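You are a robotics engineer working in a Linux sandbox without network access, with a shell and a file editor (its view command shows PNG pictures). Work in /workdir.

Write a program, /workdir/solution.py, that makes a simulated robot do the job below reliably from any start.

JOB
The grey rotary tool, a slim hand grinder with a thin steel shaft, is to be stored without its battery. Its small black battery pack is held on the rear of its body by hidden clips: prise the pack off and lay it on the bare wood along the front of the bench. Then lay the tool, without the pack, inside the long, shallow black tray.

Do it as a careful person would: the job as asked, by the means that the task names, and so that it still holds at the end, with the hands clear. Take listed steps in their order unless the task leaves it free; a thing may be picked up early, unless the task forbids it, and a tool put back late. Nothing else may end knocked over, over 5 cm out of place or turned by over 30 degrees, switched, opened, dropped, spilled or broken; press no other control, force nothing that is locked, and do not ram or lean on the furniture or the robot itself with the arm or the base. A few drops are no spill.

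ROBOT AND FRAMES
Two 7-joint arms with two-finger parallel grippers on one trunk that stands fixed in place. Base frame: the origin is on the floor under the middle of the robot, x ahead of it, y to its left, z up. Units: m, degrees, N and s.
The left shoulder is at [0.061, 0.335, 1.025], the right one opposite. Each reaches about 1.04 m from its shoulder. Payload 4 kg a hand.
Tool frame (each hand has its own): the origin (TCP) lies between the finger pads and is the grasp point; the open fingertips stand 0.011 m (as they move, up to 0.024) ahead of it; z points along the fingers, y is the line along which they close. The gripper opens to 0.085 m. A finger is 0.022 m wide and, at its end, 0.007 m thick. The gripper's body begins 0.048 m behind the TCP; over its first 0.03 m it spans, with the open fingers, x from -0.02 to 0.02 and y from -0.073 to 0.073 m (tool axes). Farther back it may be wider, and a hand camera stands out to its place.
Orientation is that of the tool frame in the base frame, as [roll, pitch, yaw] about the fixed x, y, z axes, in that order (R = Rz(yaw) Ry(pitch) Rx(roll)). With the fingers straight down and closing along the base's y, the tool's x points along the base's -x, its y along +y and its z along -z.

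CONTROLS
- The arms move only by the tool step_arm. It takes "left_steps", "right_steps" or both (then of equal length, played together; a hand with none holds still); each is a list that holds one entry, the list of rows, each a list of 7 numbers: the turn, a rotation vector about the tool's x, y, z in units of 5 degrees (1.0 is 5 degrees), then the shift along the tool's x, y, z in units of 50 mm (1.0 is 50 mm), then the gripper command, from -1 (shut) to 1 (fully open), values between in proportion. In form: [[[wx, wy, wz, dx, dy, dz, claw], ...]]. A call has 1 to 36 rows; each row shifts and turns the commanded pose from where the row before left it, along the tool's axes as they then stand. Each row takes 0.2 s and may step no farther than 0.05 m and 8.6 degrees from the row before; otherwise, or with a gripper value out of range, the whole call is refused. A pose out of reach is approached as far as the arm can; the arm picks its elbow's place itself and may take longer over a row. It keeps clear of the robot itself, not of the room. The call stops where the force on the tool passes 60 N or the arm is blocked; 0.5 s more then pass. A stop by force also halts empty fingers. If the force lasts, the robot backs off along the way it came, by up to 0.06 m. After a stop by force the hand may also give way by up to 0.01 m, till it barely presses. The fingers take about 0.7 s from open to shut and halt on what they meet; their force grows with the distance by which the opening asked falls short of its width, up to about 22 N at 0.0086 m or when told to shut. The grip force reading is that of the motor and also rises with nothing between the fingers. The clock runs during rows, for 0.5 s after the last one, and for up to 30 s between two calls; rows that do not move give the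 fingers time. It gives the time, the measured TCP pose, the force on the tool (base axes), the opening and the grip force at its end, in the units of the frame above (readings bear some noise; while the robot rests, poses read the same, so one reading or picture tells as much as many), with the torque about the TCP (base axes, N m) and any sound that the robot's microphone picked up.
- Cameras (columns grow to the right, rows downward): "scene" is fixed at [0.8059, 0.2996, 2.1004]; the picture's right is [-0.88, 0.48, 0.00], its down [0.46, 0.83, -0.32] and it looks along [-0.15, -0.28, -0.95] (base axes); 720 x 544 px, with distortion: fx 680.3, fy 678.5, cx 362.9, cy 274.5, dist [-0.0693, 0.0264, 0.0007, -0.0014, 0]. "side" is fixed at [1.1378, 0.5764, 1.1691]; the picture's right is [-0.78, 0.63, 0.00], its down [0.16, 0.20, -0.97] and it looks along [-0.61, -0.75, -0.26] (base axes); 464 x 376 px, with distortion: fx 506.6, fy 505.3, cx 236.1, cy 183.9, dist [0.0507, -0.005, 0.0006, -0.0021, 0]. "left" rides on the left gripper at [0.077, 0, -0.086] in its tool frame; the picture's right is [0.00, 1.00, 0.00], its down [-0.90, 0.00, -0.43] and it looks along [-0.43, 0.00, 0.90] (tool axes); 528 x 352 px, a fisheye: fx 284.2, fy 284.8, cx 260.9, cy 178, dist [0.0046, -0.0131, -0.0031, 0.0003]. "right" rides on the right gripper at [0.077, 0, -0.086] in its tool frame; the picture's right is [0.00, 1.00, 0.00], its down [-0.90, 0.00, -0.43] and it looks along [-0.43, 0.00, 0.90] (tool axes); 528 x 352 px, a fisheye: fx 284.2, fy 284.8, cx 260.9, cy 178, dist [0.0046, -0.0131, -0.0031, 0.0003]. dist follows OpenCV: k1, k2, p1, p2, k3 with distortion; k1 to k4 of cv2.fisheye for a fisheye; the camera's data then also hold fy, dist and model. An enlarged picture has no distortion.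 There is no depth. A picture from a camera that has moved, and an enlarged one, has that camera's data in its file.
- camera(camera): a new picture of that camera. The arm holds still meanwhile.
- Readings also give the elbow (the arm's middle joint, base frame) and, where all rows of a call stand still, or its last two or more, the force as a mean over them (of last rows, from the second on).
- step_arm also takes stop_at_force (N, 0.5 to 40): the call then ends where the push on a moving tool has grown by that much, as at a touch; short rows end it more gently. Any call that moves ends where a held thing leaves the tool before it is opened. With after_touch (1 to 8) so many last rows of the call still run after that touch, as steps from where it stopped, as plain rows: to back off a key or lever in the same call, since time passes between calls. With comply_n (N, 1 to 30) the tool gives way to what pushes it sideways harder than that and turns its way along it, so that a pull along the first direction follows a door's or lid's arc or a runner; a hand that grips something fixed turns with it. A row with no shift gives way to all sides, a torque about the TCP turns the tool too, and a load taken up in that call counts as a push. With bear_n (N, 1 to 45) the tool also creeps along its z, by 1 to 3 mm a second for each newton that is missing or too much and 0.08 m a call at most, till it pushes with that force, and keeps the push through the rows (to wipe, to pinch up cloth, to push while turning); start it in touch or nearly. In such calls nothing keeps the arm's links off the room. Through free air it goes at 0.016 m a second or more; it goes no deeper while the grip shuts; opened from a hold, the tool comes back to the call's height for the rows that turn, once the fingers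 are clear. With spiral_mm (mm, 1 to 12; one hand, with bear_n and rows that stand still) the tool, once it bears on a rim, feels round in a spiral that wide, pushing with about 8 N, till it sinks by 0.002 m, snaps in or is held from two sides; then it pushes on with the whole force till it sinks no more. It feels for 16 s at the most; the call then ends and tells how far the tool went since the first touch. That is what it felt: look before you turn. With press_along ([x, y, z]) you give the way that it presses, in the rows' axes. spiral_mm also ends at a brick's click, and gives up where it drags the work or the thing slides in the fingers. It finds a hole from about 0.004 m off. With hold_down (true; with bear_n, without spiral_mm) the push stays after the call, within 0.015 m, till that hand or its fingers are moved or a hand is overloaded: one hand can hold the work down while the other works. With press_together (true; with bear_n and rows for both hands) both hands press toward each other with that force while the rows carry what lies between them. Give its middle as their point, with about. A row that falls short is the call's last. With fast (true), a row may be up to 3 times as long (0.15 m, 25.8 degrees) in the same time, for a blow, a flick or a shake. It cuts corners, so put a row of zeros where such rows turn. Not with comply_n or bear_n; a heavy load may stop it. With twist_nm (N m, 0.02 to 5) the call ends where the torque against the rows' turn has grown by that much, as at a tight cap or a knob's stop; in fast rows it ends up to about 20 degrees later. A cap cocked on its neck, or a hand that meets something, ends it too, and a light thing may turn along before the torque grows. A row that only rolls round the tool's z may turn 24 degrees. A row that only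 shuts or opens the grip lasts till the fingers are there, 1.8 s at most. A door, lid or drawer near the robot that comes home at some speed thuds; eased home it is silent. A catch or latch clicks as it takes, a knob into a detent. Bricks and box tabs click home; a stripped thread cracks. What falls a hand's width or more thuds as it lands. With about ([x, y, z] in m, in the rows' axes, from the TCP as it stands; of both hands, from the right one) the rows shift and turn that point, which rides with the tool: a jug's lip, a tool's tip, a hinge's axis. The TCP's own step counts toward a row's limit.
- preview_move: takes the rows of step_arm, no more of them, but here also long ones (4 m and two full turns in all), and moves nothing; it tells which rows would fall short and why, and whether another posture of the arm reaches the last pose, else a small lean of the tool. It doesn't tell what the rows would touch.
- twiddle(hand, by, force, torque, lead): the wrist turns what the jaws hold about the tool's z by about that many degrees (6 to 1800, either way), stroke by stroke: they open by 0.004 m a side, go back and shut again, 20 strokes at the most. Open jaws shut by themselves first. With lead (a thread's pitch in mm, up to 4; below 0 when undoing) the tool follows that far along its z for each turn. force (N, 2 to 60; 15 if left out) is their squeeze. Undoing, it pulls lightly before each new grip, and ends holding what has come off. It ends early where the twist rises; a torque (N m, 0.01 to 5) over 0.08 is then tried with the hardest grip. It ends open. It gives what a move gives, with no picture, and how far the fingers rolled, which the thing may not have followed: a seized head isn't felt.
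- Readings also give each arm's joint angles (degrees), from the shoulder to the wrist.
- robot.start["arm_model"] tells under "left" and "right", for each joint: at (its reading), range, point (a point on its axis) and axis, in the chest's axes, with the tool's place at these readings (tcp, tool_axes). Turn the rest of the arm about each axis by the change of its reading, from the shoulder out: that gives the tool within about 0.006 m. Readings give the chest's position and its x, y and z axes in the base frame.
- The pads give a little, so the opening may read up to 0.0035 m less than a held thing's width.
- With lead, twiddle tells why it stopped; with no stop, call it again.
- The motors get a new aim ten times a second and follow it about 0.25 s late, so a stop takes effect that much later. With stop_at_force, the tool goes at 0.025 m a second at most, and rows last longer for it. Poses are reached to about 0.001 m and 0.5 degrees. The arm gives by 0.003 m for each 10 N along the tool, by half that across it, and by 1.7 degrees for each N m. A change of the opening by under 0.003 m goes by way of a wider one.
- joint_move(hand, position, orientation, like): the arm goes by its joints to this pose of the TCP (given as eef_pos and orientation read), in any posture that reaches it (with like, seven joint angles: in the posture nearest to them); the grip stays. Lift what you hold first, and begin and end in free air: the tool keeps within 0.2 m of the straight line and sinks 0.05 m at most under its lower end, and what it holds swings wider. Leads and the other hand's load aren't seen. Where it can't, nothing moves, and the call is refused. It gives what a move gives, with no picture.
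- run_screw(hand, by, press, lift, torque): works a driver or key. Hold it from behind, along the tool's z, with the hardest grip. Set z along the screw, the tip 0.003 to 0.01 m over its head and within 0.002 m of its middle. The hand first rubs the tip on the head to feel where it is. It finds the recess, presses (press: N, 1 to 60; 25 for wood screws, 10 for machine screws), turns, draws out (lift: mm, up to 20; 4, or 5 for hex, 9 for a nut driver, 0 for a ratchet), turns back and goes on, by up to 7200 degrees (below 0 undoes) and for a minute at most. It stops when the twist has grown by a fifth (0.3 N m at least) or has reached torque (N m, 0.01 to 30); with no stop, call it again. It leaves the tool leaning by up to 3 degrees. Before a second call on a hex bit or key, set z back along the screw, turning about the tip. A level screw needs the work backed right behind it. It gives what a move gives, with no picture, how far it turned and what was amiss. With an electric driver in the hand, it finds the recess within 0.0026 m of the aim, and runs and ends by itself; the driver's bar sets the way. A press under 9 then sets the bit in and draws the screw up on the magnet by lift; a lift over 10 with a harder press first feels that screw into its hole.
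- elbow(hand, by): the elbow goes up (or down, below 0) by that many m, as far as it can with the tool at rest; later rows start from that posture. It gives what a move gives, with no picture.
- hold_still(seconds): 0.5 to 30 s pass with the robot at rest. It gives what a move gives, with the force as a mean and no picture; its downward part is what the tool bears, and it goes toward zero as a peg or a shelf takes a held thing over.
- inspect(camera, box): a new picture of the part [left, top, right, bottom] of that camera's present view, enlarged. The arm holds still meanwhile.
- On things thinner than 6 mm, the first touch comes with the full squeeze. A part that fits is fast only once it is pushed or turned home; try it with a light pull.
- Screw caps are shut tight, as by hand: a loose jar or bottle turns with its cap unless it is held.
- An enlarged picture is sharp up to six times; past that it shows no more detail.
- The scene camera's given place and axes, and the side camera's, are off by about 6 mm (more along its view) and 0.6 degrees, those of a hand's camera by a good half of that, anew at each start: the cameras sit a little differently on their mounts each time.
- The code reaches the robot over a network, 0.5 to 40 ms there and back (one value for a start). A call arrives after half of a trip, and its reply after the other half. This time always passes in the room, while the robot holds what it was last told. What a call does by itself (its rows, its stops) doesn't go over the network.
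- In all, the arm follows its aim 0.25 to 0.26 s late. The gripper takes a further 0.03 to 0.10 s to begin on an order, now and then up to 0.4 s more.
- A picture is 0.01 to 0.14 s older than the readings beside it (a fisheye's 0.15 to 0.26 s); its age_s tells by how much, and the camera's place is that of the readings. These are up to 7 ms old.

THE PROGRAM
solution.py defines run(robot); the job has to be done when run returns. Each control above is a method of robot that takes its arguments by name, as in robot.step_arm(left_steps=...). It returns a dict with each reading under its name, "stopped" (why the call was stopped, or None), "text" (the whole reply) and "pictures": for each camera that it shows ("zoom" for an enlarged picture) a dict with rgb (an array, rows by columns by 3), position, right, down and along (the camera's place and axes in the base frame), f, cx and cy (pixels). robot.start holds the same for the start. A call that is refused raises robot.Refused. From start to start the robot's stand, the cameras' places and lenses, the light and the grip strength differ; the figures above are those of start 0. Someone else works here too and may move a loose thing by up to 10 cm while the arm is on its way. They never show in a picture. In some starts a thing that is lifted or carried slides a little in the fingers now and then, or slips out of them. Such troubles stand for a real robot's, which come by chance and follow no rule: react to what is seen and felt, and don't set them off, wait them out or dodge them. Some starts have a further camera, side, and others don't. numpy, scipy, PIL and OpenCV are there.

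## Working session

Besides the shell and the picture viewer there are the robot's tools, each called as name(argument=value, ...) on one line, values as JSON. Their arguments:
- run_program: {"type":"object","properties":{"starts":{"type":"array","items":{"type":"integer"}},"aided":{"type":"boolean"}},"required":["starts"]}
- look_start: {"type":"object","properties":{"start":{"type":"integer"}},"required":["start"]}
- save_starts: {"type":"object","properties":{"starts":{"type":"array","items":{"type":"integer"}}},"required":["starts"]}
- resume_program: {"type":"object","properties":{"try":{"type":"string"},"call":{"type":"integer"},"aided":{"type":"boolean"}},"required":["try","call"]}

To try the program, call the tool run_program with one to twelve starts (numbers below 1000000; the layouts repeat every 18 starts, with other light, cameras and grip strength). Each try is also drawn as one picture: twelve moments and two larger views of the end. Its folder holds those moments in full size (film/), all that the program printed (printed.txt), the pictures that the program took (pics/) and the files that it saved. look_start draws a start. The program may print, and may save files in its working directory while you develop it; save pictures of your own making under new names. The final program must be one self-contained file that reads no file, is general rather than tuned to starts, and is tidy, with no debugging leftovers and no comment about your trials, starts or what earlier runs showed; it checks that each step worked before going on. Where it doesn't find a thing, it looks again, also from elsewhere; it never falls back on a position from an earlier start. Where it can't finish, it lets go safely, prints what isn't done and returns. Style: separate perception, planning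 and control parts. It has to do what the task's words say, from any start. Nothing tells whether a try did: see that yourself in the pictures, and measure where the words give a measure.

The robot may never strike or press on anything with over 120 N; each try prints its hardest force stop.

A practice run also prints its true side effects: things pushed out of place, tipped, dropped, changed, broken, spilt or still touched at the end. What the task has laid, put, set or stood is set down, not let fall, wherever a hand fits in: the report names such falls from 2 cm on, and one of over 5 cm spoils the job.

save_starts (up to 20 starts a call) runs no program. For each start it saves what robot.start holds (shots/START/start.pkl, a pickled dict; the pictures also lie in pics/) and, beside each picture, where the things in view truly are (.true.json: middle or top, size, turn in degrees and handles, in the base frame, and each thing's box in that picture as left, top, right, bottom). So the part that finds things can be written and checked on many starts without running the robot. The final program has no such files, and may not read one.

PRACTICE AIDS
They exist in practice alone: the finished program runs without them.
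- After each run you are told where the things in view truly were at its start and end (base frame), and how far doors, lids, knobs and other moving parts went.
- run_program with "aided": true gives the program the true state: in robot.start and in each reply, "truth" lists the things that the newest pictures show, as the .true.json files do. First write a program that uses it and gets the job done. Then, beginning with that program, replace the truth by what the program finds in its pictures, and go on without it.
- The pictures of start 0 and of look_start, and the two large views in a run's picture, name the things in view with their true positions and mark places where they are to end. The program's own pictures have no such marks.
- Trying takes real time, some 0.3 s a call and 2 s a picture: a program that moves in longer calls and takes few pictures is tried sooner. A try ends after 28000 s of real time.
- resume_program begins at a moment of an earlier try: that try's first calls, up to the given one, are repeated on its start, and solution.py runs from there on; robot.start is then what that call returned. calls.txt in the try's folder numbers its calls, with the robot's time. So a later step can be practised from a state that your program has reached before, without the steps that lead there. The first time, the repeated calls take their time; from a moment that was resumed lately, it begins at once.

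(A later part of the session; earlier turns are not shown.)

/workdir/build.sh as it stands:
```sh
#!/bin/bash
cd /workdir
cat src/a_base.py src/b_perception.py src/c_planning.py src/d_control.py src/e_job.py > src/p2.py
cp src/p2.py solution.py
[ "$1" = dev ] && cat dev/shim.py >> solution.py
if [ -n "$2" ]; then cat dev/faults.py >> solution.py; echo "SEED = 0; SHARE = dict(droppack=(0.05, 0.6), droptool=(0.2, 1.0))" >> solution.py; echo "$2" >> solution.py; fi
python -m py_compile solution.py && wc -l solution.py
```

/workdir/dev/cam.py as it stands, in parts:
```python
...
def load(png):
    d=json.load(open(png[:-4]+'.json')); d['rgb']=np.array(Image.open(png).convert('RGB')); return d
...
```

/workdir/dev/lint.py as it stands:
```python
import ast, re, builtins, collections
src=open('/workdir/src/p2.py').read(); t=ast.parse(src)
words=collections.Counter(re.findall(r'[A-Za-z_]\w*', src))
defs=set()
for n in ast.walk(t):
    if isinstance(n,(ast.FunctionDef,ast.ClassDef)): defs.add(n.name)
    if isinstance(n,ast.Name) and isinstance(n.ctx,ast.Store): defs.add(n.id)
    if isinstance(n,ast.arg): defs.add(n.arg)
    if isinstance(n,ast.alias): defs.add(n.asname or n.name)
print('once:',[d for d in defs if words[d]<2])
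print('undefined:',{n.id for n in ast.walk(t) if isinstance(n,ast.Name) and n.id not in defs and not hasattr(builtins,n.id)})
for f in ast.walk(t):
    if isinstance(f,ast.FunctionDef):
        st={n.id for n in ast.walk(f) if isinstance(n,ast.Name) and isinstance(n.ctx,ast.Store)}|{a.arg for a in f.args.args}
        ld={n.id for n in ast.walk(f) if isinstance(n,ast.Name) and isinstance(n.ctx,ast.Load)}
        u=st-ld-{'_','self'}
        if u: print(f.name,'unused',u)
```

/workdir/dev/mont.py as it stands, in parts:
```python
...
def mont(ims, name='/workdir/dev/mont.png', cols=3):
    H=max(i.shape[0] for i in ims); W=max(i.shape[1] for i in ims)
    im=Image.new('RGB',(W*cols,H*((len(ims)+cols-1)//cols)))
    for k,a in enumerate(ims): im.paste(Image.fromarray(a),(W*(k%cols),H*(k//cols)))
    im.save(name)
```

```bash
cd /workdir && cat src/c_planning.py
```

```text
# ------------------------------------------------------------------------------------------ planning

FULL_OPENING = 0.085
HOVER = 0.055           # height over a grasp at which the hand stops for a last look
CLUTTER = 0.06          # height allowed for whatever stands behind the bare wood
FALL_ROOM = 0.027       # from the carrying fingertips up to the tool's back
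HOLD_APPROACH = 0.07
HOLD_OPENING = 0.068
EASY_STRETCH = 0.98     # share of its length to which an arm stretches without nearing its limit
NEUTRAL_POSTURE = [0, 10, 0, 90, 0, 65, 0]


def cheapest_first(options):
    """The choices out of pairs of a cost and a choice, in the order of their costs."""
    return [choice for _, choice in sorted(options, key=lambda option: option[0])]


def leaning(degrees):
    """The hand pointing down and this far toward +x, with its camera on the +x side."""
    return turn('y', -degrees) @ np.diag([1.0, -1.0, -1.0])


# The holding hand takes the tool's rear from behind, camera down, which leaves room above the pack.
HOLD = Pose((-0.059, 0, 0.004), leaning(70) @ turn('z', 180))


class Arm:
    """What one arm can reach."""

    def __init__(self, name, start):
        model = start['arm_model'][name]
        joints = np.array(model['point'])
        self.name = name
        self.shoulder = np.array(start['chest position']) + joints[1] @ np.array(start['chest axes'])
        self.length = np.linalg.norm(joints[3] - joints[1]) + np.linalg.norm(joints[5] - joints[3])
        self.wrist = np.array([0, 0, -np.linalg.norm(model['tcp'] - joints[5])])
        self.roll_sign = np.sign(np.dot(model['axis'][6], model['tool_axes'][2]))
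        self.side = np.sign(self.shoulder[1])

    def stretch(self, pose):
        return np.linalg.norm(pose.apply(self.wrist) - self.shoulder) / self.length

    def reaches(self, *poses):
        return all(0.45 < self.stretch(pose) < 0.985
                   and pose.axes[:, 2] @ unit((pose.apply(self.wrist) - self.shoulder) * (1, 1, 0)) > -0.2
                   for pose in poses)

    def bearing(self, place):
        return np.degrees(np.arctan2(*(place - self.shoulder)[1::-1]))


@dataclass
class Grasp:
    """The hand's pose in a thing's frame, the thing's width there, and the opening to come in with.
    Leeway is how far the width found by the fingers may differ."""
    arm: Arm
    grip: Pose
    width: float
    opening: float
    leeway: float = 0.008


def skyline(points, scene, margin, skip=None):
    """The height of whatever lies under these points or within the margin, apart from the thing to skip."""
    inboard, rim = scene.bench.inboard(points), distance_to_tray(points, scene.tray)
    height = scene.bench.top + np.select(
        [inboard > scene.bench.depth + 0.025, rim < -0.006 - margin, rim < margin, inboard > -margin],
        [CLUTTER, TRAY_FLOOR, TRAY.size[2], 0.0], -1.0)
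    boxes = [] if scene.seated or scene.pack is None else [scene.pack]
    if scene.tool and scene.tool is not skip:
        x = np.clip(scene.tool.pose.local(points)[..., 0], TOOL_REAR, TOOL_TIP)
        back = scene.tool.pose.place[2] + x * scene.tool.pose.axes[2, 0] + np.interp(x, *TOOL_PROFILE.T)
        back += 0.006 * (np.abs(x - TOOL_SWITCH.corners[:, 0].mean()) < 0.007 + margin)
        height = np.where(distance_to_tool(points, scene.tool) < margin, np.maximum(height, back), height)
    if scene.tool and scene.seated:
        boxes.append(Thing(SEATED_PACK, scene.tool.pose @ SEAT))
    for box in boxes:
        if box is not skip:
            over = (np.abs(box.pose.local(points)) - box.shape.size / 2)[..., :2].max(axis=-1) < margin
            height = np.where(over, np.maximum(height, box.pose.place[2] + box.shape.size[2] / 2), height)
    return height


@lru_cache(maxsize=None)
def hand_points(opening_mm):
    shares = np.array([0, 0.2, 0.4])[:, None, None, None]
    return np.vstack([(part.corners[:, None] * (1 - shares) + part.corners[None] * shares).reshape(-1, 3)
                      for part in hand_parts(opening_mm)])


def clearance(pose, opening, scene, margin=0.002, skip=None):
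    """How far the hand stays above everything on the bench."""
    points = pose.apply(hand_points(round(1000 * opening)))
    return (points[:, 2] - skyline(points, scene, margin, skip)).min()


def has_room(grasp, at, scene, thing):
    """Whether the hand can come down round the thing, were it at this pose, and open and shut there."""
    pose, gaps = at @ grasp.grip, np.linspace(grasp.opening, grasp.width, 3)
    return (grasp.arm.reaches(pose, pose.moved(0.03 * UP))
            and all(clearance(pose, gap, scene, skip=thing) > 0.0015 for gap in gaps))


def grip_at(lean, depth, width):
    """The leaning hand with its pads about the origin, their lowest corner this far below it."""
    sine, cosine = np.sin(np.radians(lean)), np.cos(np.radians(lean))
    return Pose((-0.012 * sine, 0, fingertip_reach(width) * cosine + 0.011 * sine - depth), leaning(lean))


def viewpoint(arm, place, heading, distance=0.26):
    """A pose from which the hand's camera looks at this place, from as nearly above as the arm allows."""
    bearing = arm.bearing(place)
    headings = [(abs(wrap(heading - bearing)) / 20, heading), (12, bearing)]
    options = sorted((tilt + cost, tilt, toward) for cost, toward in headings for tilt in (0, 10, 20, 30, 40))
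    for _, tilt, toward in options:
        axes = turn('z', toward) @ leaning(25.5 + tilt)
        eye = place - distance * turn('z', toward) @ leaning(tilt)[:, 2]
        pose = Pose(eye - axes @ (0.077, 0, -0.086), axes)
        if arm.reaches(pose):
            return pose
    return None


def parking(arm):
    return Pose(arm.shoulder + (0.33, 0.06 * arm.side, 0.1), leaning(15))


def is_twisted(joints):
    """Whether the wrist is bent backward, or the upper arm or the forearm is rolled far round."""
    return joints[5] < 0 or max(abs(joints[2]), abs(joints[4])) > 110


def between(start, end, step, degrees):
    angle = np.degrees(np.linalg.norm(start.turn_to(end)))
    count = int(max(np.linalg.norm(end.place - start.place) / step, angle / degrees)) + 1
    return [start.toward(end, share) for share in np.linspace(0, 1, count + 1)[1:]]


def through(poses, step, degrees):
    return [pose for start, end in zip(poses, poses[1:]) for pose in between(start, end, step, degrees)]


def routes(arm, start, end, wrist_roll, scene):
    """Paths through free air, best first: the hand rolls the way that its last joint has room for."""
    axis = np.cross(start.axes[:, 2], end.axes[:, 2])
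    swing = unit(axis) * np.arctan2(np.linalg.norm(axis), start.axes[:, 2] @ end.axes[:, 2])
    twist = Pose((0, 0, 0), (rotation(swing) @ start.axes).T @ end.axes).heading
    twists = [angle for angle in (twist, twist - 360 * np.sign(twist)) if abs(angle) < 270]
    twists.sort(key=lambda angle: abs(wrist_roll + arm.roll_sign * angle) + abs(angle) / 3)
    for twist, lift in product(twists, (None, 0.0, 0.05, 0.12)):
        first, last = start, end
        if lift is not None:
            level = max(start.place[2], end.place[2]) + lift
            first, last = (pose.moved((level - pose.place[2]) * UP) for pose in (start, end))
        shift = last.place - first.place
        count = int(max(np.linalg.norm(shift) / 0.04, np.hypot(np.degrees(np.linalg.norm(swing)), twist) / 8)) + 1
        across = [Pose(first.place + share * shift, rotation(share * swing) @ start.axes @ turn('z', share * twist))
                  for share in np.linspace(0, 1, count + 1)[1:]]
        if scene is not None:
            room = [clearance(pose, FULL_OPENING, scene, 0.01) for pose in [start] + across + [end]]
            if min(room) < min(0.015, room[0], room[-1]) - 0.001:
                continue
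        yield across if lift is None else between(start, first, 0.04, 8) + across + between(last, end, 0.04, 8)


def lined_up(tool, end, scene):
    """An end pose in the tray drawn back along its axis, to where the tool is now or else to just outside."""
    outside = TOOL.size[0] + 0.045 if distance_to_tray(end.place, scene.tray) < 0 else 0.0
    return end @ Pose((np.clip(end.local(tool.place)[0], -outside, outside), 0, 0))


def carry_path(scene, thing, start, end):
    """The thing's poses till it hangs over the end: just above what lies below, and short of the clutter.
    The tool enters the tray lengthwise, and so high that it would fall clear of the fingers if it slipped."""
    stations = [start, end]
    if thing.shape is TOOL:
        xs = np.linspace(TOOL_REAR, TOOL_TIP, 45)
        underside, margin, gap = np.column_stack([xs, 0 * xs, -np.interp(xs, *TOOL_PROFILE.T)]), 0.03, 0.014
        stations.insert(1, lined_up(start, end, scene))
    else:
        underside, margin, gap = thing.shape.parts[0].corners, 0.015, 0.007
    poses, heights = [], []
    for pose in through(stations, 0.02, 5):
        overshoot = scene.bench.inboard(pose.apply(underside)).max() - scene.bench.depth - 0.015
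        poses.append(pose.moved(-max(overshoot, 0) * scene.bench.frame.axes[:, 0]))
        points = poses[-1].apply(underside)
        height = pose.place[2] + (skyline(points, scene, margin, thing) - points[:, 2]).max() + gap
        heights.append(max(height, resting(poses[-1], scene).place[2] + FALL_ROOM) if thing.shape is TOOL else height)
    heights = maximum_filter1d(heights, 3)
    lifted = start.moved(max(heights[0] - start.place[2], gap) * UP)
    return [lifted] + [pose.moved((height - pose.place[2]) * UP) for pose, height in zip(poses, heights)]


def carrying(arm, hand, grip, scene, thing, end):
    """The hand's poses on the carrying path. Where the arm would fall short, it rolls the tool about its axis."""
    rolls = sorted(range(-20, 21, 2), key=abs) if thing.shape is TOOL else (0,)
    grips = [Pose((0, 0, 0), turn('x', roll)) @ grip for roll in rolls]
    return [min((pose @ one for one in grips), key=lambda option: max(arm.stretch(option), EASY_STRETCH))
            for pose in carry_path(scene, thing, hand @ grip.inverse(), end)]


def hold_poses(tool):
    """Where the holding hand waits behind the tool, and where it holds it."""
    hold = Pose.lying(tool.place, tool.heading) @ HOLD
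    return hold @ Pose((0, 0, -HOLD_APPROACH)), hold


def can_hold(arm, scene):
    poses = hold_poses(scene.tool.pose)
    return (abs(scene.tool.pose.rise) < 1.5 and arm.reaches(*poses)
            and all(clearance(pose, HOLD_OPENING, scene, 0.006, scene.tool) > 0.001 for pose in poses))


def plan_prising(arm, pack):
    """The most upright grasp on the seated pack that the arm can make."""
    for lean in (3, 6, 9, 12):
        grip = grip_at(lean, 0.0055, PACK_WIDTH)
        if arm.reaches((pack @ grip).moved(0.04 * UP)) and arm.stretch(pack @ grip) < 0.955:
            return Grasp(arm, grip, PACK_WIDTH, 2 * PACK_WIDTH)
    return None


def for_any_heading(grasp):
    """The grasp made wide enough for a pack that has fallen back onto the tool and may have turned."""
    narrowest, widest = SEATED_PACK.size.min(), np.hypot(*SEATED_PACK.size[:2])
    return Grasp(grasp.arm, grasp.grip, (narrowest + widest) / 2, widest + 0.02, (widest - narrowest) / 2 + 0.002)


def gaps_to_pack(end, scene):
    """How near the tool comes to the loose pack at each stage of being slid to the end pose."""
    if scene.seated or scene.pack is None:
        return [np.inf]
    poses = [scene.tool.pose] + between(scene.tool.pose, end, 0.01, 5)
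    return [distance_to_tool(scene.pack.pose.place, Thing(TOOL, pose)) for pose in poses]


def work_poses(holder, worker, scene):
    """Where the tool can lie for both hands to work on it, best first: at the edge, turned to keep its tip
    over the wood, with its seat well inboard, and clear of the tray and of a loose pack."""
    bench, options = scene.bench, []
    axis = np.linspace(TOOL_REAR, TOOL_TIP, 12)[:, None] * (1, 0, 0)
    for along in np.arange(-0.45, 0.45, 0.01):
        pose = bench.frame @ Pose.lying((0.015, along, TOOL_RADIUS), -25 * holder.side) @ Pose((-TOOL_REAR, 0, 0))
        if not (plan_prising(worker, pose @ SEAT) and holder.reaches(*hold_poses(pose))):
            continue
        room, gaps = distance_to_tray(pose.apply(axis), scene.tray).min(), gaps_to_pack(pose, scene)
        if room < (0.1 if scene.seated else 0.06) or gaps[-1] < 0.06:
            continue
        pushes_pack = min(gaps) < min(gaps[0], 0.03) - 0.002
        strain = max(worker.stretch(pose @ SEAT @ grip_at(8, 0, PACK_WIDTH)),
                     holder.stretch(pose @ grip_at(45, 0, TOOL_WIDTH)))
        cost = strain + 0.3 * np.linalg.norm(pose.place - scene.tool.pose.place) - 5 * min(room, 0.1) + pushes_pack
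        options.append((cost, pose))
    return cheapest_first(options)


def tray_poses():
    """The tool's possible poses in the tray, in the tray's frame, each with a cost."""
    floor = TRAY_FLOOR + TOOL_RADIUS - TRAY.size[2] / 2
    return [(2.5 * abs(skew), Pose.lying((0, 0, floor), about + skew) @ Pose(-TOOL_MIDDLE))
            for about in (0, 180) for skew in (0, -5, 5)]


def rolled(tool, degrees):
    """The eight-sided tool tipped over one of the two edges of the flat on which it rests."""
    edge = Pose((0, -0.007 * np.sign(degrees), -TOOL_RADIUS))
    return tool @ edge @ Pose((0, 0, 0), turn('x', degrees)) @ edge.inverse()


def in_fingers(hand, tool):
    """The hand's pose in the frame of the tool that it holds: the pads centre the tool and square it up."""
    seen = hand.inverse() @ tool
    forward = unit(seen.axes[:, 0] * (1, 0, 1))
    sideways = np.array([0, np.sign(seen.axes[1, 1]), 0])
    return Pose(seen.place * (1, 0, 1), np.column_stack([forward, sideways, np.cross(forward, sideways)])).inverse()


def plan_transfers(arms, scene, ends):
    """Ways of bringing the tool to one of the ends, each a cost with a pose.
    Returns pairs of a grasp and the tool's pose as it is to be set down, best first."""
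    tool, options = scene.tool, []
    rolls = (0, -8, 8, -16, 16) + (() if scene.seated else (-24, 24))
    placings = sorted(((cost + abs(roll) + abs(wrap(end.heading - tool.pose.heading)) / 5, rolled(end, roll))
                       for cost, end in ends for roll in rolls), key=lambda placing: placing[0])
    for arm, about, lean in product(arms, (0, 180), (45, 30, 15)):
        for depth in (0.009, 0.005, 0.001, -0.002):
            grip = Pose((0.002, 0, 0), turn('z', about)) @ grip_at(lean, depth, TOOL_WIDTH)
            picks = ((1.5 * abs(roll) - 300 * opening,
                      Grasp(arm, Pose((0, 0, 0), turn('x', roll)) @ grip, TOOL_WIDTH, opening))
                     for roll in rolls for opening in (0.066, 0.05))
            pick = next(((cost, grasp) for cost, grasp in picks if has_room(grasp, tool.pose, scene, tool)), None)
            laying = Grasp(arm, grip, TOOL_WIDTH, 0.048)
            placing = pick and next(((cost, end) for cost, end in placings if has_room(laying, end, scene, tool)), None)
            if placing:
                (pick_cost, grasp), (placing_cost, end) = pick, placing
                strain = max(arm.stretch(lined_up(tool.pose, end, scene) @ grip) - EASY_STRETCH, 0)
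                cost = pick_cost + placing_cost + 400 * strain + (45 - lean) / 3 + about / 9 - 1500 * depth
                options.append((cost, (grasp, end)))
                break
    return cheapest_first(options)


def plan_pack_grasps(arms, scene):
    """Grasps on the loose pack for which the fingers have room, the most natural first."""
    pack, options = scene.pack, []
    depth = min(pack.shape.size[2] / 2 - 0.003, 0.007)
    for arm, quarter, lean, aside, slack in product(arms, (0, 90, 180, 270), (0, 12, 25, 40),
                                                    (0, -0.006, 0.006), (0.02, 0.01)):
        width = pack.shape.size[0 if quarter % 180 else 1]
        awkward = abs(wrap(pack.pose.heading + quarter - arm.bearing(pack.pose.place)))
        if awkward < 115:
            grip = Pose((0, 0, 0), turn('z', quarter)) @ grip_at(lean, depth, width).moved((aside, 0, 0))
            cost = awkward / 4 + abs(lean - 12) / 2 + 500 * width + 2000 * abs(aside) - 1500 * slack
            options.append((cost, Grasp(arm, grip, width, width + slack)))
    return [grasp for grasp in cheapest_first(options) if has_room(grasp, pack.pose, scene, pack)]


def plan_pack_spot(grasp, pack, scene, view):
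    """The pack's pose on bare wood, inboard of the edge and out of the way of the tool and the tray."""
    bench, options = scene.bench, []
    tool_at, pack_at = bench.along(scene.tool.pose.place), bench.along(pack.pose.place)
    away = np.sign(tool_at - bench.along(scene.tray.pose.place))
    for inboard, shift in product(np.arange(0.05, bench.depth - 0.06, 0.01), np.arange(-0.36, 0.36, 0.02)):
        place = bench.frame.apply((inboard, pack_at + shift, 0))
        pose = Pose.lying(place + pack.shape.size[2] / 2 * UP, pack.pose.heading)
        room = min(distance_to_tool(place, scene.tool), distance_to_tray(place, scene.tray))
        if room > 0.06 and grasp.arm.reaches((pose @ grasp.grip).moved(0.03 * UP)):
            in_the_way = away * (pack_at + shift - tool_at) < 0
            cost = np.linalg.norm(place - pack.pose.place) - 2 * min(room, 0.14) - 2 * min(inboard, 0.1) + in_the_way
            options.append((cost, (place, pose)))
    return next((pose for place, pose in cheapest_first(options) if is_bare_wood(view, place)), None)
```

```bash
cd /workdir && python - <<'E'
from PIL import Image, ImageDraw
import json
r='runs/025_start226/pics/'
names=['069','075','086','091','104','109','121','126','139','143','156','161']
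W,H=400,267
im=Image.new('RGB',(W*4,H*3))
for i,n in enumerate(names):
    a=Image.open(r+n+'_left.png').convert('RGB').resize((W,H)); j=json.load(open(r+n+'_left.json'))
    ImageDraw.Draw(a).text((4,4),n+' '+str([round(x,3) for x in j['position']]),fill=(255,255,0))
    im.paste(a,(W*(i%4),H*(i//4)))
im.save('dev/mont.png')
E
```

```text
(no output)
```

View /workdir/dev/mont.png

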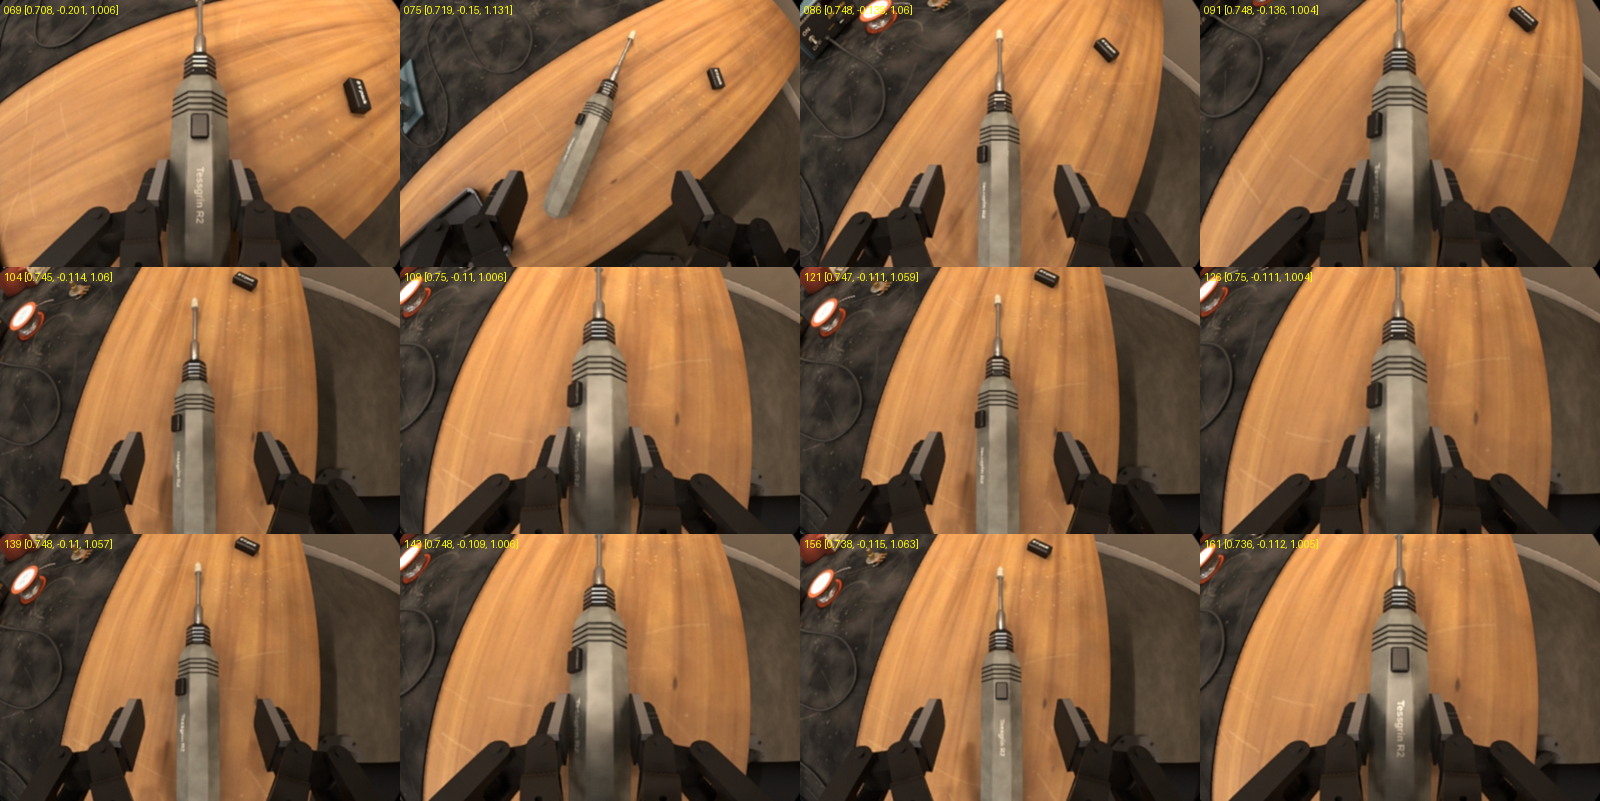

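```bash
cd /workdir && cat > solution.py <<'E'
import numpy as np
from scipy.spatial.transform import Rotation

def run(robot):
    r = robot.start
    def show(tag, r):
        print(tag, r.get('stopped'), {k: r[k] for k in r if k.startswith('left_') and any(w in k for w in ('pos', 'force', 'width', 'torque', 'orient'))})
    r = robot.hold_still(seconds=0.6); show('start', r)
    for k in range(5):
        R = Rotation.from_euler('xyz', r['left_orientation'], degrees=True).as_matrix()
        d = R.T @ np.array([0, 0, 0.007]) / 0.05
        r = robot.step_arm(left_steps=[[[0, 0, 0, *d.tolist(), -1], [0]*6 + [-1], [0]*6 + [-1], [0]*6 + [-1]]])
        show(f'up{k}', r)
    robot.camera(camera='left')
E
```

```text
(no output)
```

resume_program(try="025_start226", call=103)

```text
start 226: the program ran to its end; ended at 173 s after 7 calls; force stops 0; side effects: rotary tool is still touched; rotary tool was let fall 3 cm into its place; picture: runs/026_start226/film.png
truly, at the start (base frame, m): rotary tool middle [0.686, -0.15, 0.877], turned 180.0 degrees; bench front strip top [0.755, 0.45, 0.86], turned -90.0 degrees; black tool tray top [0.75, 0.15, 0.863], turned -90.0 degrees; rotary tool battery pack middle [0.642, -0.15, 0.901], turned 180.0 degrees; black tool tray middle [0.75, 0.15, 0.869], turned -90.0 degrees; rotary tool switch middle [0.713, -0.15, 0.897], slid to 0.0 (shut 0.0, open 0.012)
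truly, at the end (base frame, m): rotary tool middle [0.752, -0.141, 0.901], turned 119.0 degrees; black tool tray top [0.75, 0.15, 0.863], turned -90.0 degrees; rotary tool switch middle [0.756, -0.173, 0.91], slid to -0.0 (shut 0.0, open 0.012); rotary tool spindle middle [0.814, -0.25, 0.874], turned to -3.6 degrees (shut 0.0, open 360.0); black tool tray middle [0.75, 0.15, 0.869], turned -90.0 degrees; rotary tool battery pack middle [0.724, -0.369, 0.867], turned 154.0 degrees; soldering iron cord middle [1.01, -0.075, 0.868]; top tool chest drawer middle [0.861, -0.07, 0.651], slid to 0.0 (shut 0.0, open 0.375); soldering iron middle [1.041, 0.065, 0.904], turned 0.0 degrees; spare pot's shaft middle [0.97, -0.325, 0.888], turned to 0.0 degrees (shut 0.0, open 300.0); spare volume pot middle [0.964, -0.325, 0.873], turned -90.0 degrees; soldering iron stand middle [1.03, 0.065, 0.889], turned -90.0 degrees; solder reel middle [1.027, -0.267, 0.877], turned -90.0 degrees; black spare pickup middle [0.94, 0.19, 0.873], turned -90.0 degrees; second tool chest drawer middle [0.861, -0.07, 0.586], slid to 0.0 (shut 0.0, open 0.375); soldering station switch middle [1.099, -0.172, 0.901], turned to -20.0 degrees (shut -20.0, open 20.0)
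truly, parts that move: rotary tool switch slides from 0 (shut) to 12 (open) mm: 0 at the start, 0 to 0 on the way, -0 at the end; rotary tool spindle turns from 0 (shut) to 360 (open) degrees: 0 at the start, -3.6 to 0 on the way, -3.6 at the end; spare pot's shaft turns from 0 (shut) to 300 (open) degrees: 0 at the start, 0 to 0 on the way, 0 at the end; top tool chest drawer slides from 0 (shut) to 375 (open) mm: 0 at the start, 0 to 0 on the way, 0 at the end; soldering station switch turns from -20 (shut) to 20 (open) degrees: -20 at the start, -20 to -20 on the way, -20 at the end; heat dial turns from 0 (shut) to 180 (open) degrees: 0 at the start, 0 to 0 on the way, 0 at the end; second tool chest drawer slides from 0 (shut) to 375 (open) mm: 0 at the start, 0 to 0 on the way, 0 at the end; third tool chest drawer slides from 0 (shut) to 375 (open) mm: 0 at the start, 0 to 0 on the way, 0 at the end
start None {'left_eef_pos': [0.7322, -0.1007, 0.9009], 'left_orientation': [169.2, -44.1, -45.5], 'left_wrist_force': [-2.2, -0.2, 3.1], 'left_mean force': [-0.89, -0.11, 2.92], 'left_ft_torque': [-0.08, 0.06, -0.01], 'left_grip_width': 0.0356, 'left_grasp_force': 34.7}
up0 None {'left_eef_pos': [0.7321, -0.1001, 0.9052], 'left_orientation': [169.4, -43.8, -45.6], 'left_wrist_force': [0.0, 0.1, -1.4], 'left_mean force': [-0.01, 0.35, -1.72], 'left_ft_torque': [0.05, 0.03, 0.02], 'left_grip_width': 0.0356, 'left_grasp_force': 35.2}
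up1 None {'left_eef_pos': [0.7319, -0.1, 0.9121], 'left_orientation': [169.4, -43.8, -45.6], 'left_wrist_force': [0.1, -0.5, -1.9], 'left_mean force': [0.14, 0.22, -2.28], 'left_ft_torque': [0.05, 0.03, -0.01], 'left_grip_width': 0.0349, 'left_grasp_force': 35.3}
up2 None {'left_eef_pos': [0.7319, -0.0993, 0.92], 'left_orientation': [169.3, -44.0, -45.6], 'left_wrist_force': [-1.0, -0.6, -2.0], 'left_mean force': [-0.1, 0.18, -1.87], 'left_ft_torque': [-0.06, -0.03, -0.01], 'left_grip_width': 0.0349, 'left_grasp_force': 34.9}
up3 None {'left_eef_pos': [0.7316, -0.0997, 0.9275], 'left_orientation': [169.3, -43.9, -45.5], 'left_wrist_force': [-0.4, 0.2, -2.6], 'left_mean force': [0.07, -0.06, -2.16], 'left_ft_torque': [0.0, -0.02, 0.02], 'left_grip_width': 0.0349, 'left_grasp_force': 34.5}
up4 None {'left_eef_pos': [0.7319, -0.0999, 0.9347], 'left_orientation': [169.3, -44.0, -45.6], 'left_wrist_force': [0.0, -0.1, -1.6], 'left_mean force': [-0.33, 0.0, -1.9], 'left_ft_torque': [0.0, -0.02, -0.06], 'left_grip_width': 0.0345, 'left_grasp_force': 35.1}
```

resume_program(try="025_start226", call=134)

```text
start 226: the program ran to its end; ended at 225 s after 7 calls; force stops 0; side effects: rotary tool on the floor; rotary tool was dropped, not set down; rotary tool was let fall 91 cm into its place; picture: runs/027_start226/film.png
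truly, at the start (base frame, m): rotary tool middle [0.686, -0.15, 0.877], turned 180.0 degrees; bench front strip top [0.755, 0.45, 0.86], turned -90.0 degrees; black tool tray top [0.75, 0.15, 0.863], turned -90.0 degrees; rotary tool battery pack middle [0.642, -0.15, 0.901], turned 180.0 degrees; black tool tray middle [0.75, 0.15, 0.869], turned -90.0 degrees; rotary tool switch middle [0.713, -0.15, 0.897], slid to 0.0 (shut 0.0, open 0.012)
truly, at the end (base frame, m): rotary tool middle [0.315, 0.103, 0.017], turned -155.0 degrees; bench front strip top [0.755, 0.45, 0.86], turned -90.0 degrees; black tool tray top [0.75, 0.15, 0.863], turned -90.0 degrees; black tool tray middle [0.75, 0.15, 0.869], turned -90.0 degrees; rotary tool battery pack middle [0.724, -0.369, 0.867], turned 154.0 degrees
truly, parts that move: rotary tool switch slides from 0 (shut) to 12 (open) mm: 0 at the start, 0 to 0 on the way, -0 at the end; rotary tool spindle turns from 0 (shut) to 360 (open) degrees: 0 at the start, -39.9 to 0 on the way, -39.8 at the end; top tool chest drawer slides from 0 (shut) to 375 (open) mm: 0 at the start, 0 to 0 on the way, 0 at the end; spare pot's shaft turns from 0 (shut) to 300 (open) degrees: 0 at the start, 0 to 0 on the way, 0 at the end; second tool chest drawer slides from 0 (shut) to 375 (open) mm: 0 at the start, 0 to 0 on the way, 0 at the end; soldering station switch turns from -20 (shut) to 20 (open) degrees: -20 at the start, -20 to -20 on the way, -20 at the end
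start None {'left_eef_pos': [0.4433, 0.4192, 0.8914], 'left_orientation': [158.4, -41.3, -38.1], 'left_wrist_force': [-1.2, -0.2, 0.2], 'left_mean force': [0.05, -0.14, -0.01], 'left_ft_torque': [-0.04, 0.0, 0.01], 'left_grip_width': 0.0, 'left_grasp_force': 27.3}
up0 None {'left_eef_pos': [0.4439, 0.4182, 0.8979], 'left_orientation': [158.4, -41.3, -38.1], 'left_wrist_force': [-0.1, 0.1, 0.6], 'left_mean force': [0.02, 0.03, 0.27], 'left_ft_torque': [-0.01, 0.04, 0.01], 'left_grip_width': 0.0, 'left_grasp_force': 27.3}
up1 None {'left_eef_pos': [0.4443, 0.4187, 0.9047], 'left_orientation': [158.4, -41.3, -38.1], 'left_wrist_force': [-0.6, -0.1, 0.5], 'left_mean force': [0.03, -0.14, 0.25], 'left_ft_torque': [0.02, 0.02, -0.01], 'left_grip_width': 0.0, 'left_grasp_force': 27.2}
up2 None {'left_eef_pos': [0.4444, 0.4182, 0.9109], 'left_orientation': [158.5, -41.3, -38.1], 'left_wrist_force': [0.3, -0.7, 0.0], 'left_mean force': [-0.47, -0.31, -0.08], 'left_ft_torque': [-0.01, 0.0, 0.03], 'left_grip_width': 0.0, 'left_grasp_force': 27.3}
up3 None {'left_eef_pos': [0.4435, 0.4187, 0.9178], 'left_orientation': [158.4, -41.3, -38.1], 'left_wrist_force': [-0.1, 0.0, -0.2], 'left_mean force': [0.02, -0.08, 0.14], 'left_ft_torque': [-0.03, 0.01, -0.02], 'left_grip_width': 0.0, 'left_grasp_force': 27.2}
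up4 None {'left_eef_pos': [0.4435, 0.4185, 0.9246], 'left_orientation': [158.4, -41.3, -38.1], 'left_wrist_force': [0.3, 1.1, -0.5], 'left_mean force': [0.12, 0.13, -0.18], 'left_ft_torque': [-0.04, 0.0, 0.0], 'left_grip_width': 0.0, 'left_grasp_force': 27.6}
```

resume_program(try="025_start226", call=88)

```text
start 226: the program ran to its end; ended at 150 s after 7 calls; force stops 0; side effects: rotary tool was let fall 3 cm into its place; picture: runs/028_start226/film.png
truly, at the start (base frame, m): rotary tool middle [0.686, -0.15, 0.877], turned 180.0 degrees; bench front strip top [0.755, 0.45, 0.86], turned -90.0 degrees; black tool tray top [0.75, 0.15, 0.863], turned -90.0 degrees; rotary tool battery pack middle [0.642, -0.15, 0.901], turned 180.0 degrees; black tool tray middle [0.75, 0.15, 0.869], turned -90.0 degrees; rotary tool switch middle [0.713, -0.15, 0.897], slid to 0.0 (shut 0.0, open 0.012)
truly, at the end (base frame, m): rotary tool middle [0.761, -0.161, 0.877], turned 126.0 degrees; black tool tray top [0.75, 0.15, 0.863], turned -90.0 degrees; rotary tool switch middle [0.777, -0.183, 0.897], slid to 0.0 (shut 0.0, open 0.012); rotary tool spindle middle [0.836, -0.266, 0.877], turned to 0.0 degrees (shut 0.0, open 360.0); rotary tool battery pack middle [0.724, -0.369, 0.867], turned 154.0 degrees; spare pot's shaft middle [0.97, -0.325, 0.888], turned to 0.0 degrees (shut 0.0, open 300.0); spare volume pot middle [0.964, -0.325, 0.873], turned -90.0 degrees; soldering iron cord middle [1.01, -0.075, 0.868]; solder reel middle [1.027, -0.267, 0.877], turned -90.0 degrees; top tool chest drawer middle [0.861, -0.07, 0.651], slid to 0.0 (shut 0.0, open 0.375); black tool tray middle [0.75, 0.15, 0.869], turned -90.0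 degrees; soldering station switch middle [1.099, -0.172, 0.901], turned to -20.0 degrees (shut -20.0, open 20.0); soldering iron middle [1.041, 0.065, 0.904], turned 0.0 degrees; heat dial middle [1.102, -0.232, 0.891], turned to 0.0 degrees (shut 0.0, open 180.0); soldering iron stand middle [1.03, 0.065, 0.889], turned -90.0 degrees; second tool chest drawer middle [0.861, -0.07, 0.586], slid to 0.0 (shut 0.0, open 0.375)
truly, parts that move: rotary tool switch slides from 0 (shut) to 12 (open) mm: 0 at the start, 0 to 0 on the way, 0 at the end; rotary tool spindle turns from 0 (shut) to 360 (open) degrees: 0 at the start, 0 to 0 on the way, 0 at the end; spare pot's shaft turns from 0 (shut) to 300 (open) degrees: 0 at the start, 0 to 0 on the way, 0 at the end; top tool chest drawer slides from 0 (shut) to 375 (open) mm: 0 at the start, 0 to 0 on the way, 0 at the end; soldering station switch turns from -20 (shut) to 20 (open) degrees: -20 at the start, -20 to -20 on the way, -20 at the end; heat dial turns from 0 (shut) to 180 (open) degrees: 0 at the start, 0 to 0 on the way, 0 at the end; second tool chest drawer slides from 0 (shut) to 375 (open) mm: 0 at the start, 0 to 0 on the way, 0 at the end; third tool chest drawer slides from 0 (shut) to 375 (open) mm: 0 at the start, 0 to 0 on the way, 0 at the end
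start None {'left_eef_pos': [0.7675, -0.1651, 0.8917], 'left_orientation': [174.4, -44.7, -48.7], 'left_wrist_force': [-2.0, -0.2, 0.8], 'left_mean force': [-0.44, -0.75, 0.35], 'left_ft_torque': [-0.04, 0.01, 0.02], 'left_grip_width': 0.0348, 'left_grasp_force': 34.7}
up0 None {'left_eef_pos': [0.7683, -0.1653, 0.8988], 'left_orientation': [174.4, -44.7, -48.7], 'left_wrist_force': [0.1, 0.0, -2.2], 'left_mean force': [-0.06, 0.39, -2.5], 'left_ft_torque': [-0.01, -0.01, 0.03], 'left_grip_width': 0.0346, 'left_grasp_force': 34.8}
up1 None {'left_eef_pos': [0.7682, -0.1654, 0.9057], 'left_orientation': [174.4, -44.7, -48.7], 'left_wrist_force': [-0.5, 0.4, -2.1], 'left_mean force': [0.16, -0.1, -2.6], 'left_ft_torque': [-0.01, -0.01, -0.05], 'left_grip_width': 0.0346, 'left_grasp_force': 35.3}
up2 None {'left_eef_pos': [0.7675, -0.1654, 0.9131], 'left_orientation': [174.4, -44.7, -48.7], 'left_wrist_force': [-0.7, 0.0, -3.9], 'left_mean force': [-0.34, -0.17, -2.59], 'left_ft_torque': [-0.01, 0.02, -0.01], 'left_grip_width': 0.0346, 'left_grasp_force': 34.7}
up3 None {'left_eef_pos': [0.7676, -0.1655, 0.9202], 'left_orientation': [174.4, -44.7, -48.7], 'left_wrist_force': [-0.1, 0.4, -2.7], 'left_mean force': [-0.01, -0.04, -2.45], 'left_ft_torque': [-0.02, -0.01, -0.03], 'left_grip_width': 0.0346, 'left_grasp_force': 35.0}
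up4 None {'left_eef_pos': [0.7683, -0.1647, 0.928], 'left_orientation': [174.4, -44.7, -48.7], 'left_wrist_force': [0.2, 0.2, 0.3], 'left_mean force': [0.35, -0.13, -0.08], 'left_ft_torque': [0.02, -0.04, -0.04], 'left_grip_width': 0.0, 'left_grasp_force': 21.7}
```

```bash
cd /workdir && grep -n "TOOL_WIDTH\|TOOL_RADIUS\|TOOL_PROFILE\|TOOL_REAR\|TOOL_MIDDLE" src/a_base.py src/b_perception.py | head -20; ls runs/026_start226/pics
```

```text
src/a_base.py:181:TOOL_PROFILE = np.array(TOOL_BODY + TOOL_COLLET + TOOL_CHUCK + TOOL_SHAFT + TOOL_STONE) / 1000
src/a_base.py:182:TOOL_REAR, TOOL_TIP, TOOL_RADIUS = TOOL_PROFILE[0, 0], TOOL_PROFILE[-1, 0], 0.017
src/a_base.py:183:TOOL_WIDTH = 2 * TOOL_RADIUS
src/a_base.py:184:TOOL_MIDDLE = np.array([(TOOL_REAR + TOOL_TIP) / 2, 0, 0])
src/a_base.py:230:        return self.pose.apply(TOOL_MIDDLE) if self.shape is TOOL else self.pose.place
src/a_base.py:270:    return np.hypot(x - np.clip(x, TOOL_REAR, TOOL_TIP), y) - np.interp(x, *TOOL_PROFILE.T)
src/b_perception.py:219:    xs = np.arange(TOOL_REAR, TOOL_TIP, 0.003)
src/b_perception.py:223:    needed = scene.bench.top + ground + np.interp(xs, *TOOL_PROFILE.T)
src/b_perception.py:238:    features, seen, grid = bench_map(view, scene.bench, 1.4 * TOOL_RADIUS, 0.004)
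src/b_perception.py:288:    beside = light(TOOL_RADIUS, [*np.linspace(-0.076, -0.066, 6), *np.linspace(-0.012, 0.018, 12)])
src/b_perception.py:340:    ends = scene.tray.pose.local(scene.tool.pose.apply(TOOL_PROFILE[:, :1] * (1, 0, 0)))
src/b_perception.py:342:               (TRAY_INSIDE[1] - np.abs(ends[:, 1]) - TOOL_PROFILE[:, 1]).min() + 0.008)
128_left.json
128_left.png
136_left.json
136_left.png
```

```bash
cd /workdir && ./build.sh && cmp solution.py dev/clean_v2.py && echo restored && python dev/lint.py
```

```text
1586 solution.py
restored
once: ['__matmul__', 'run']
undefined: {'setback', 'refusal'}
```

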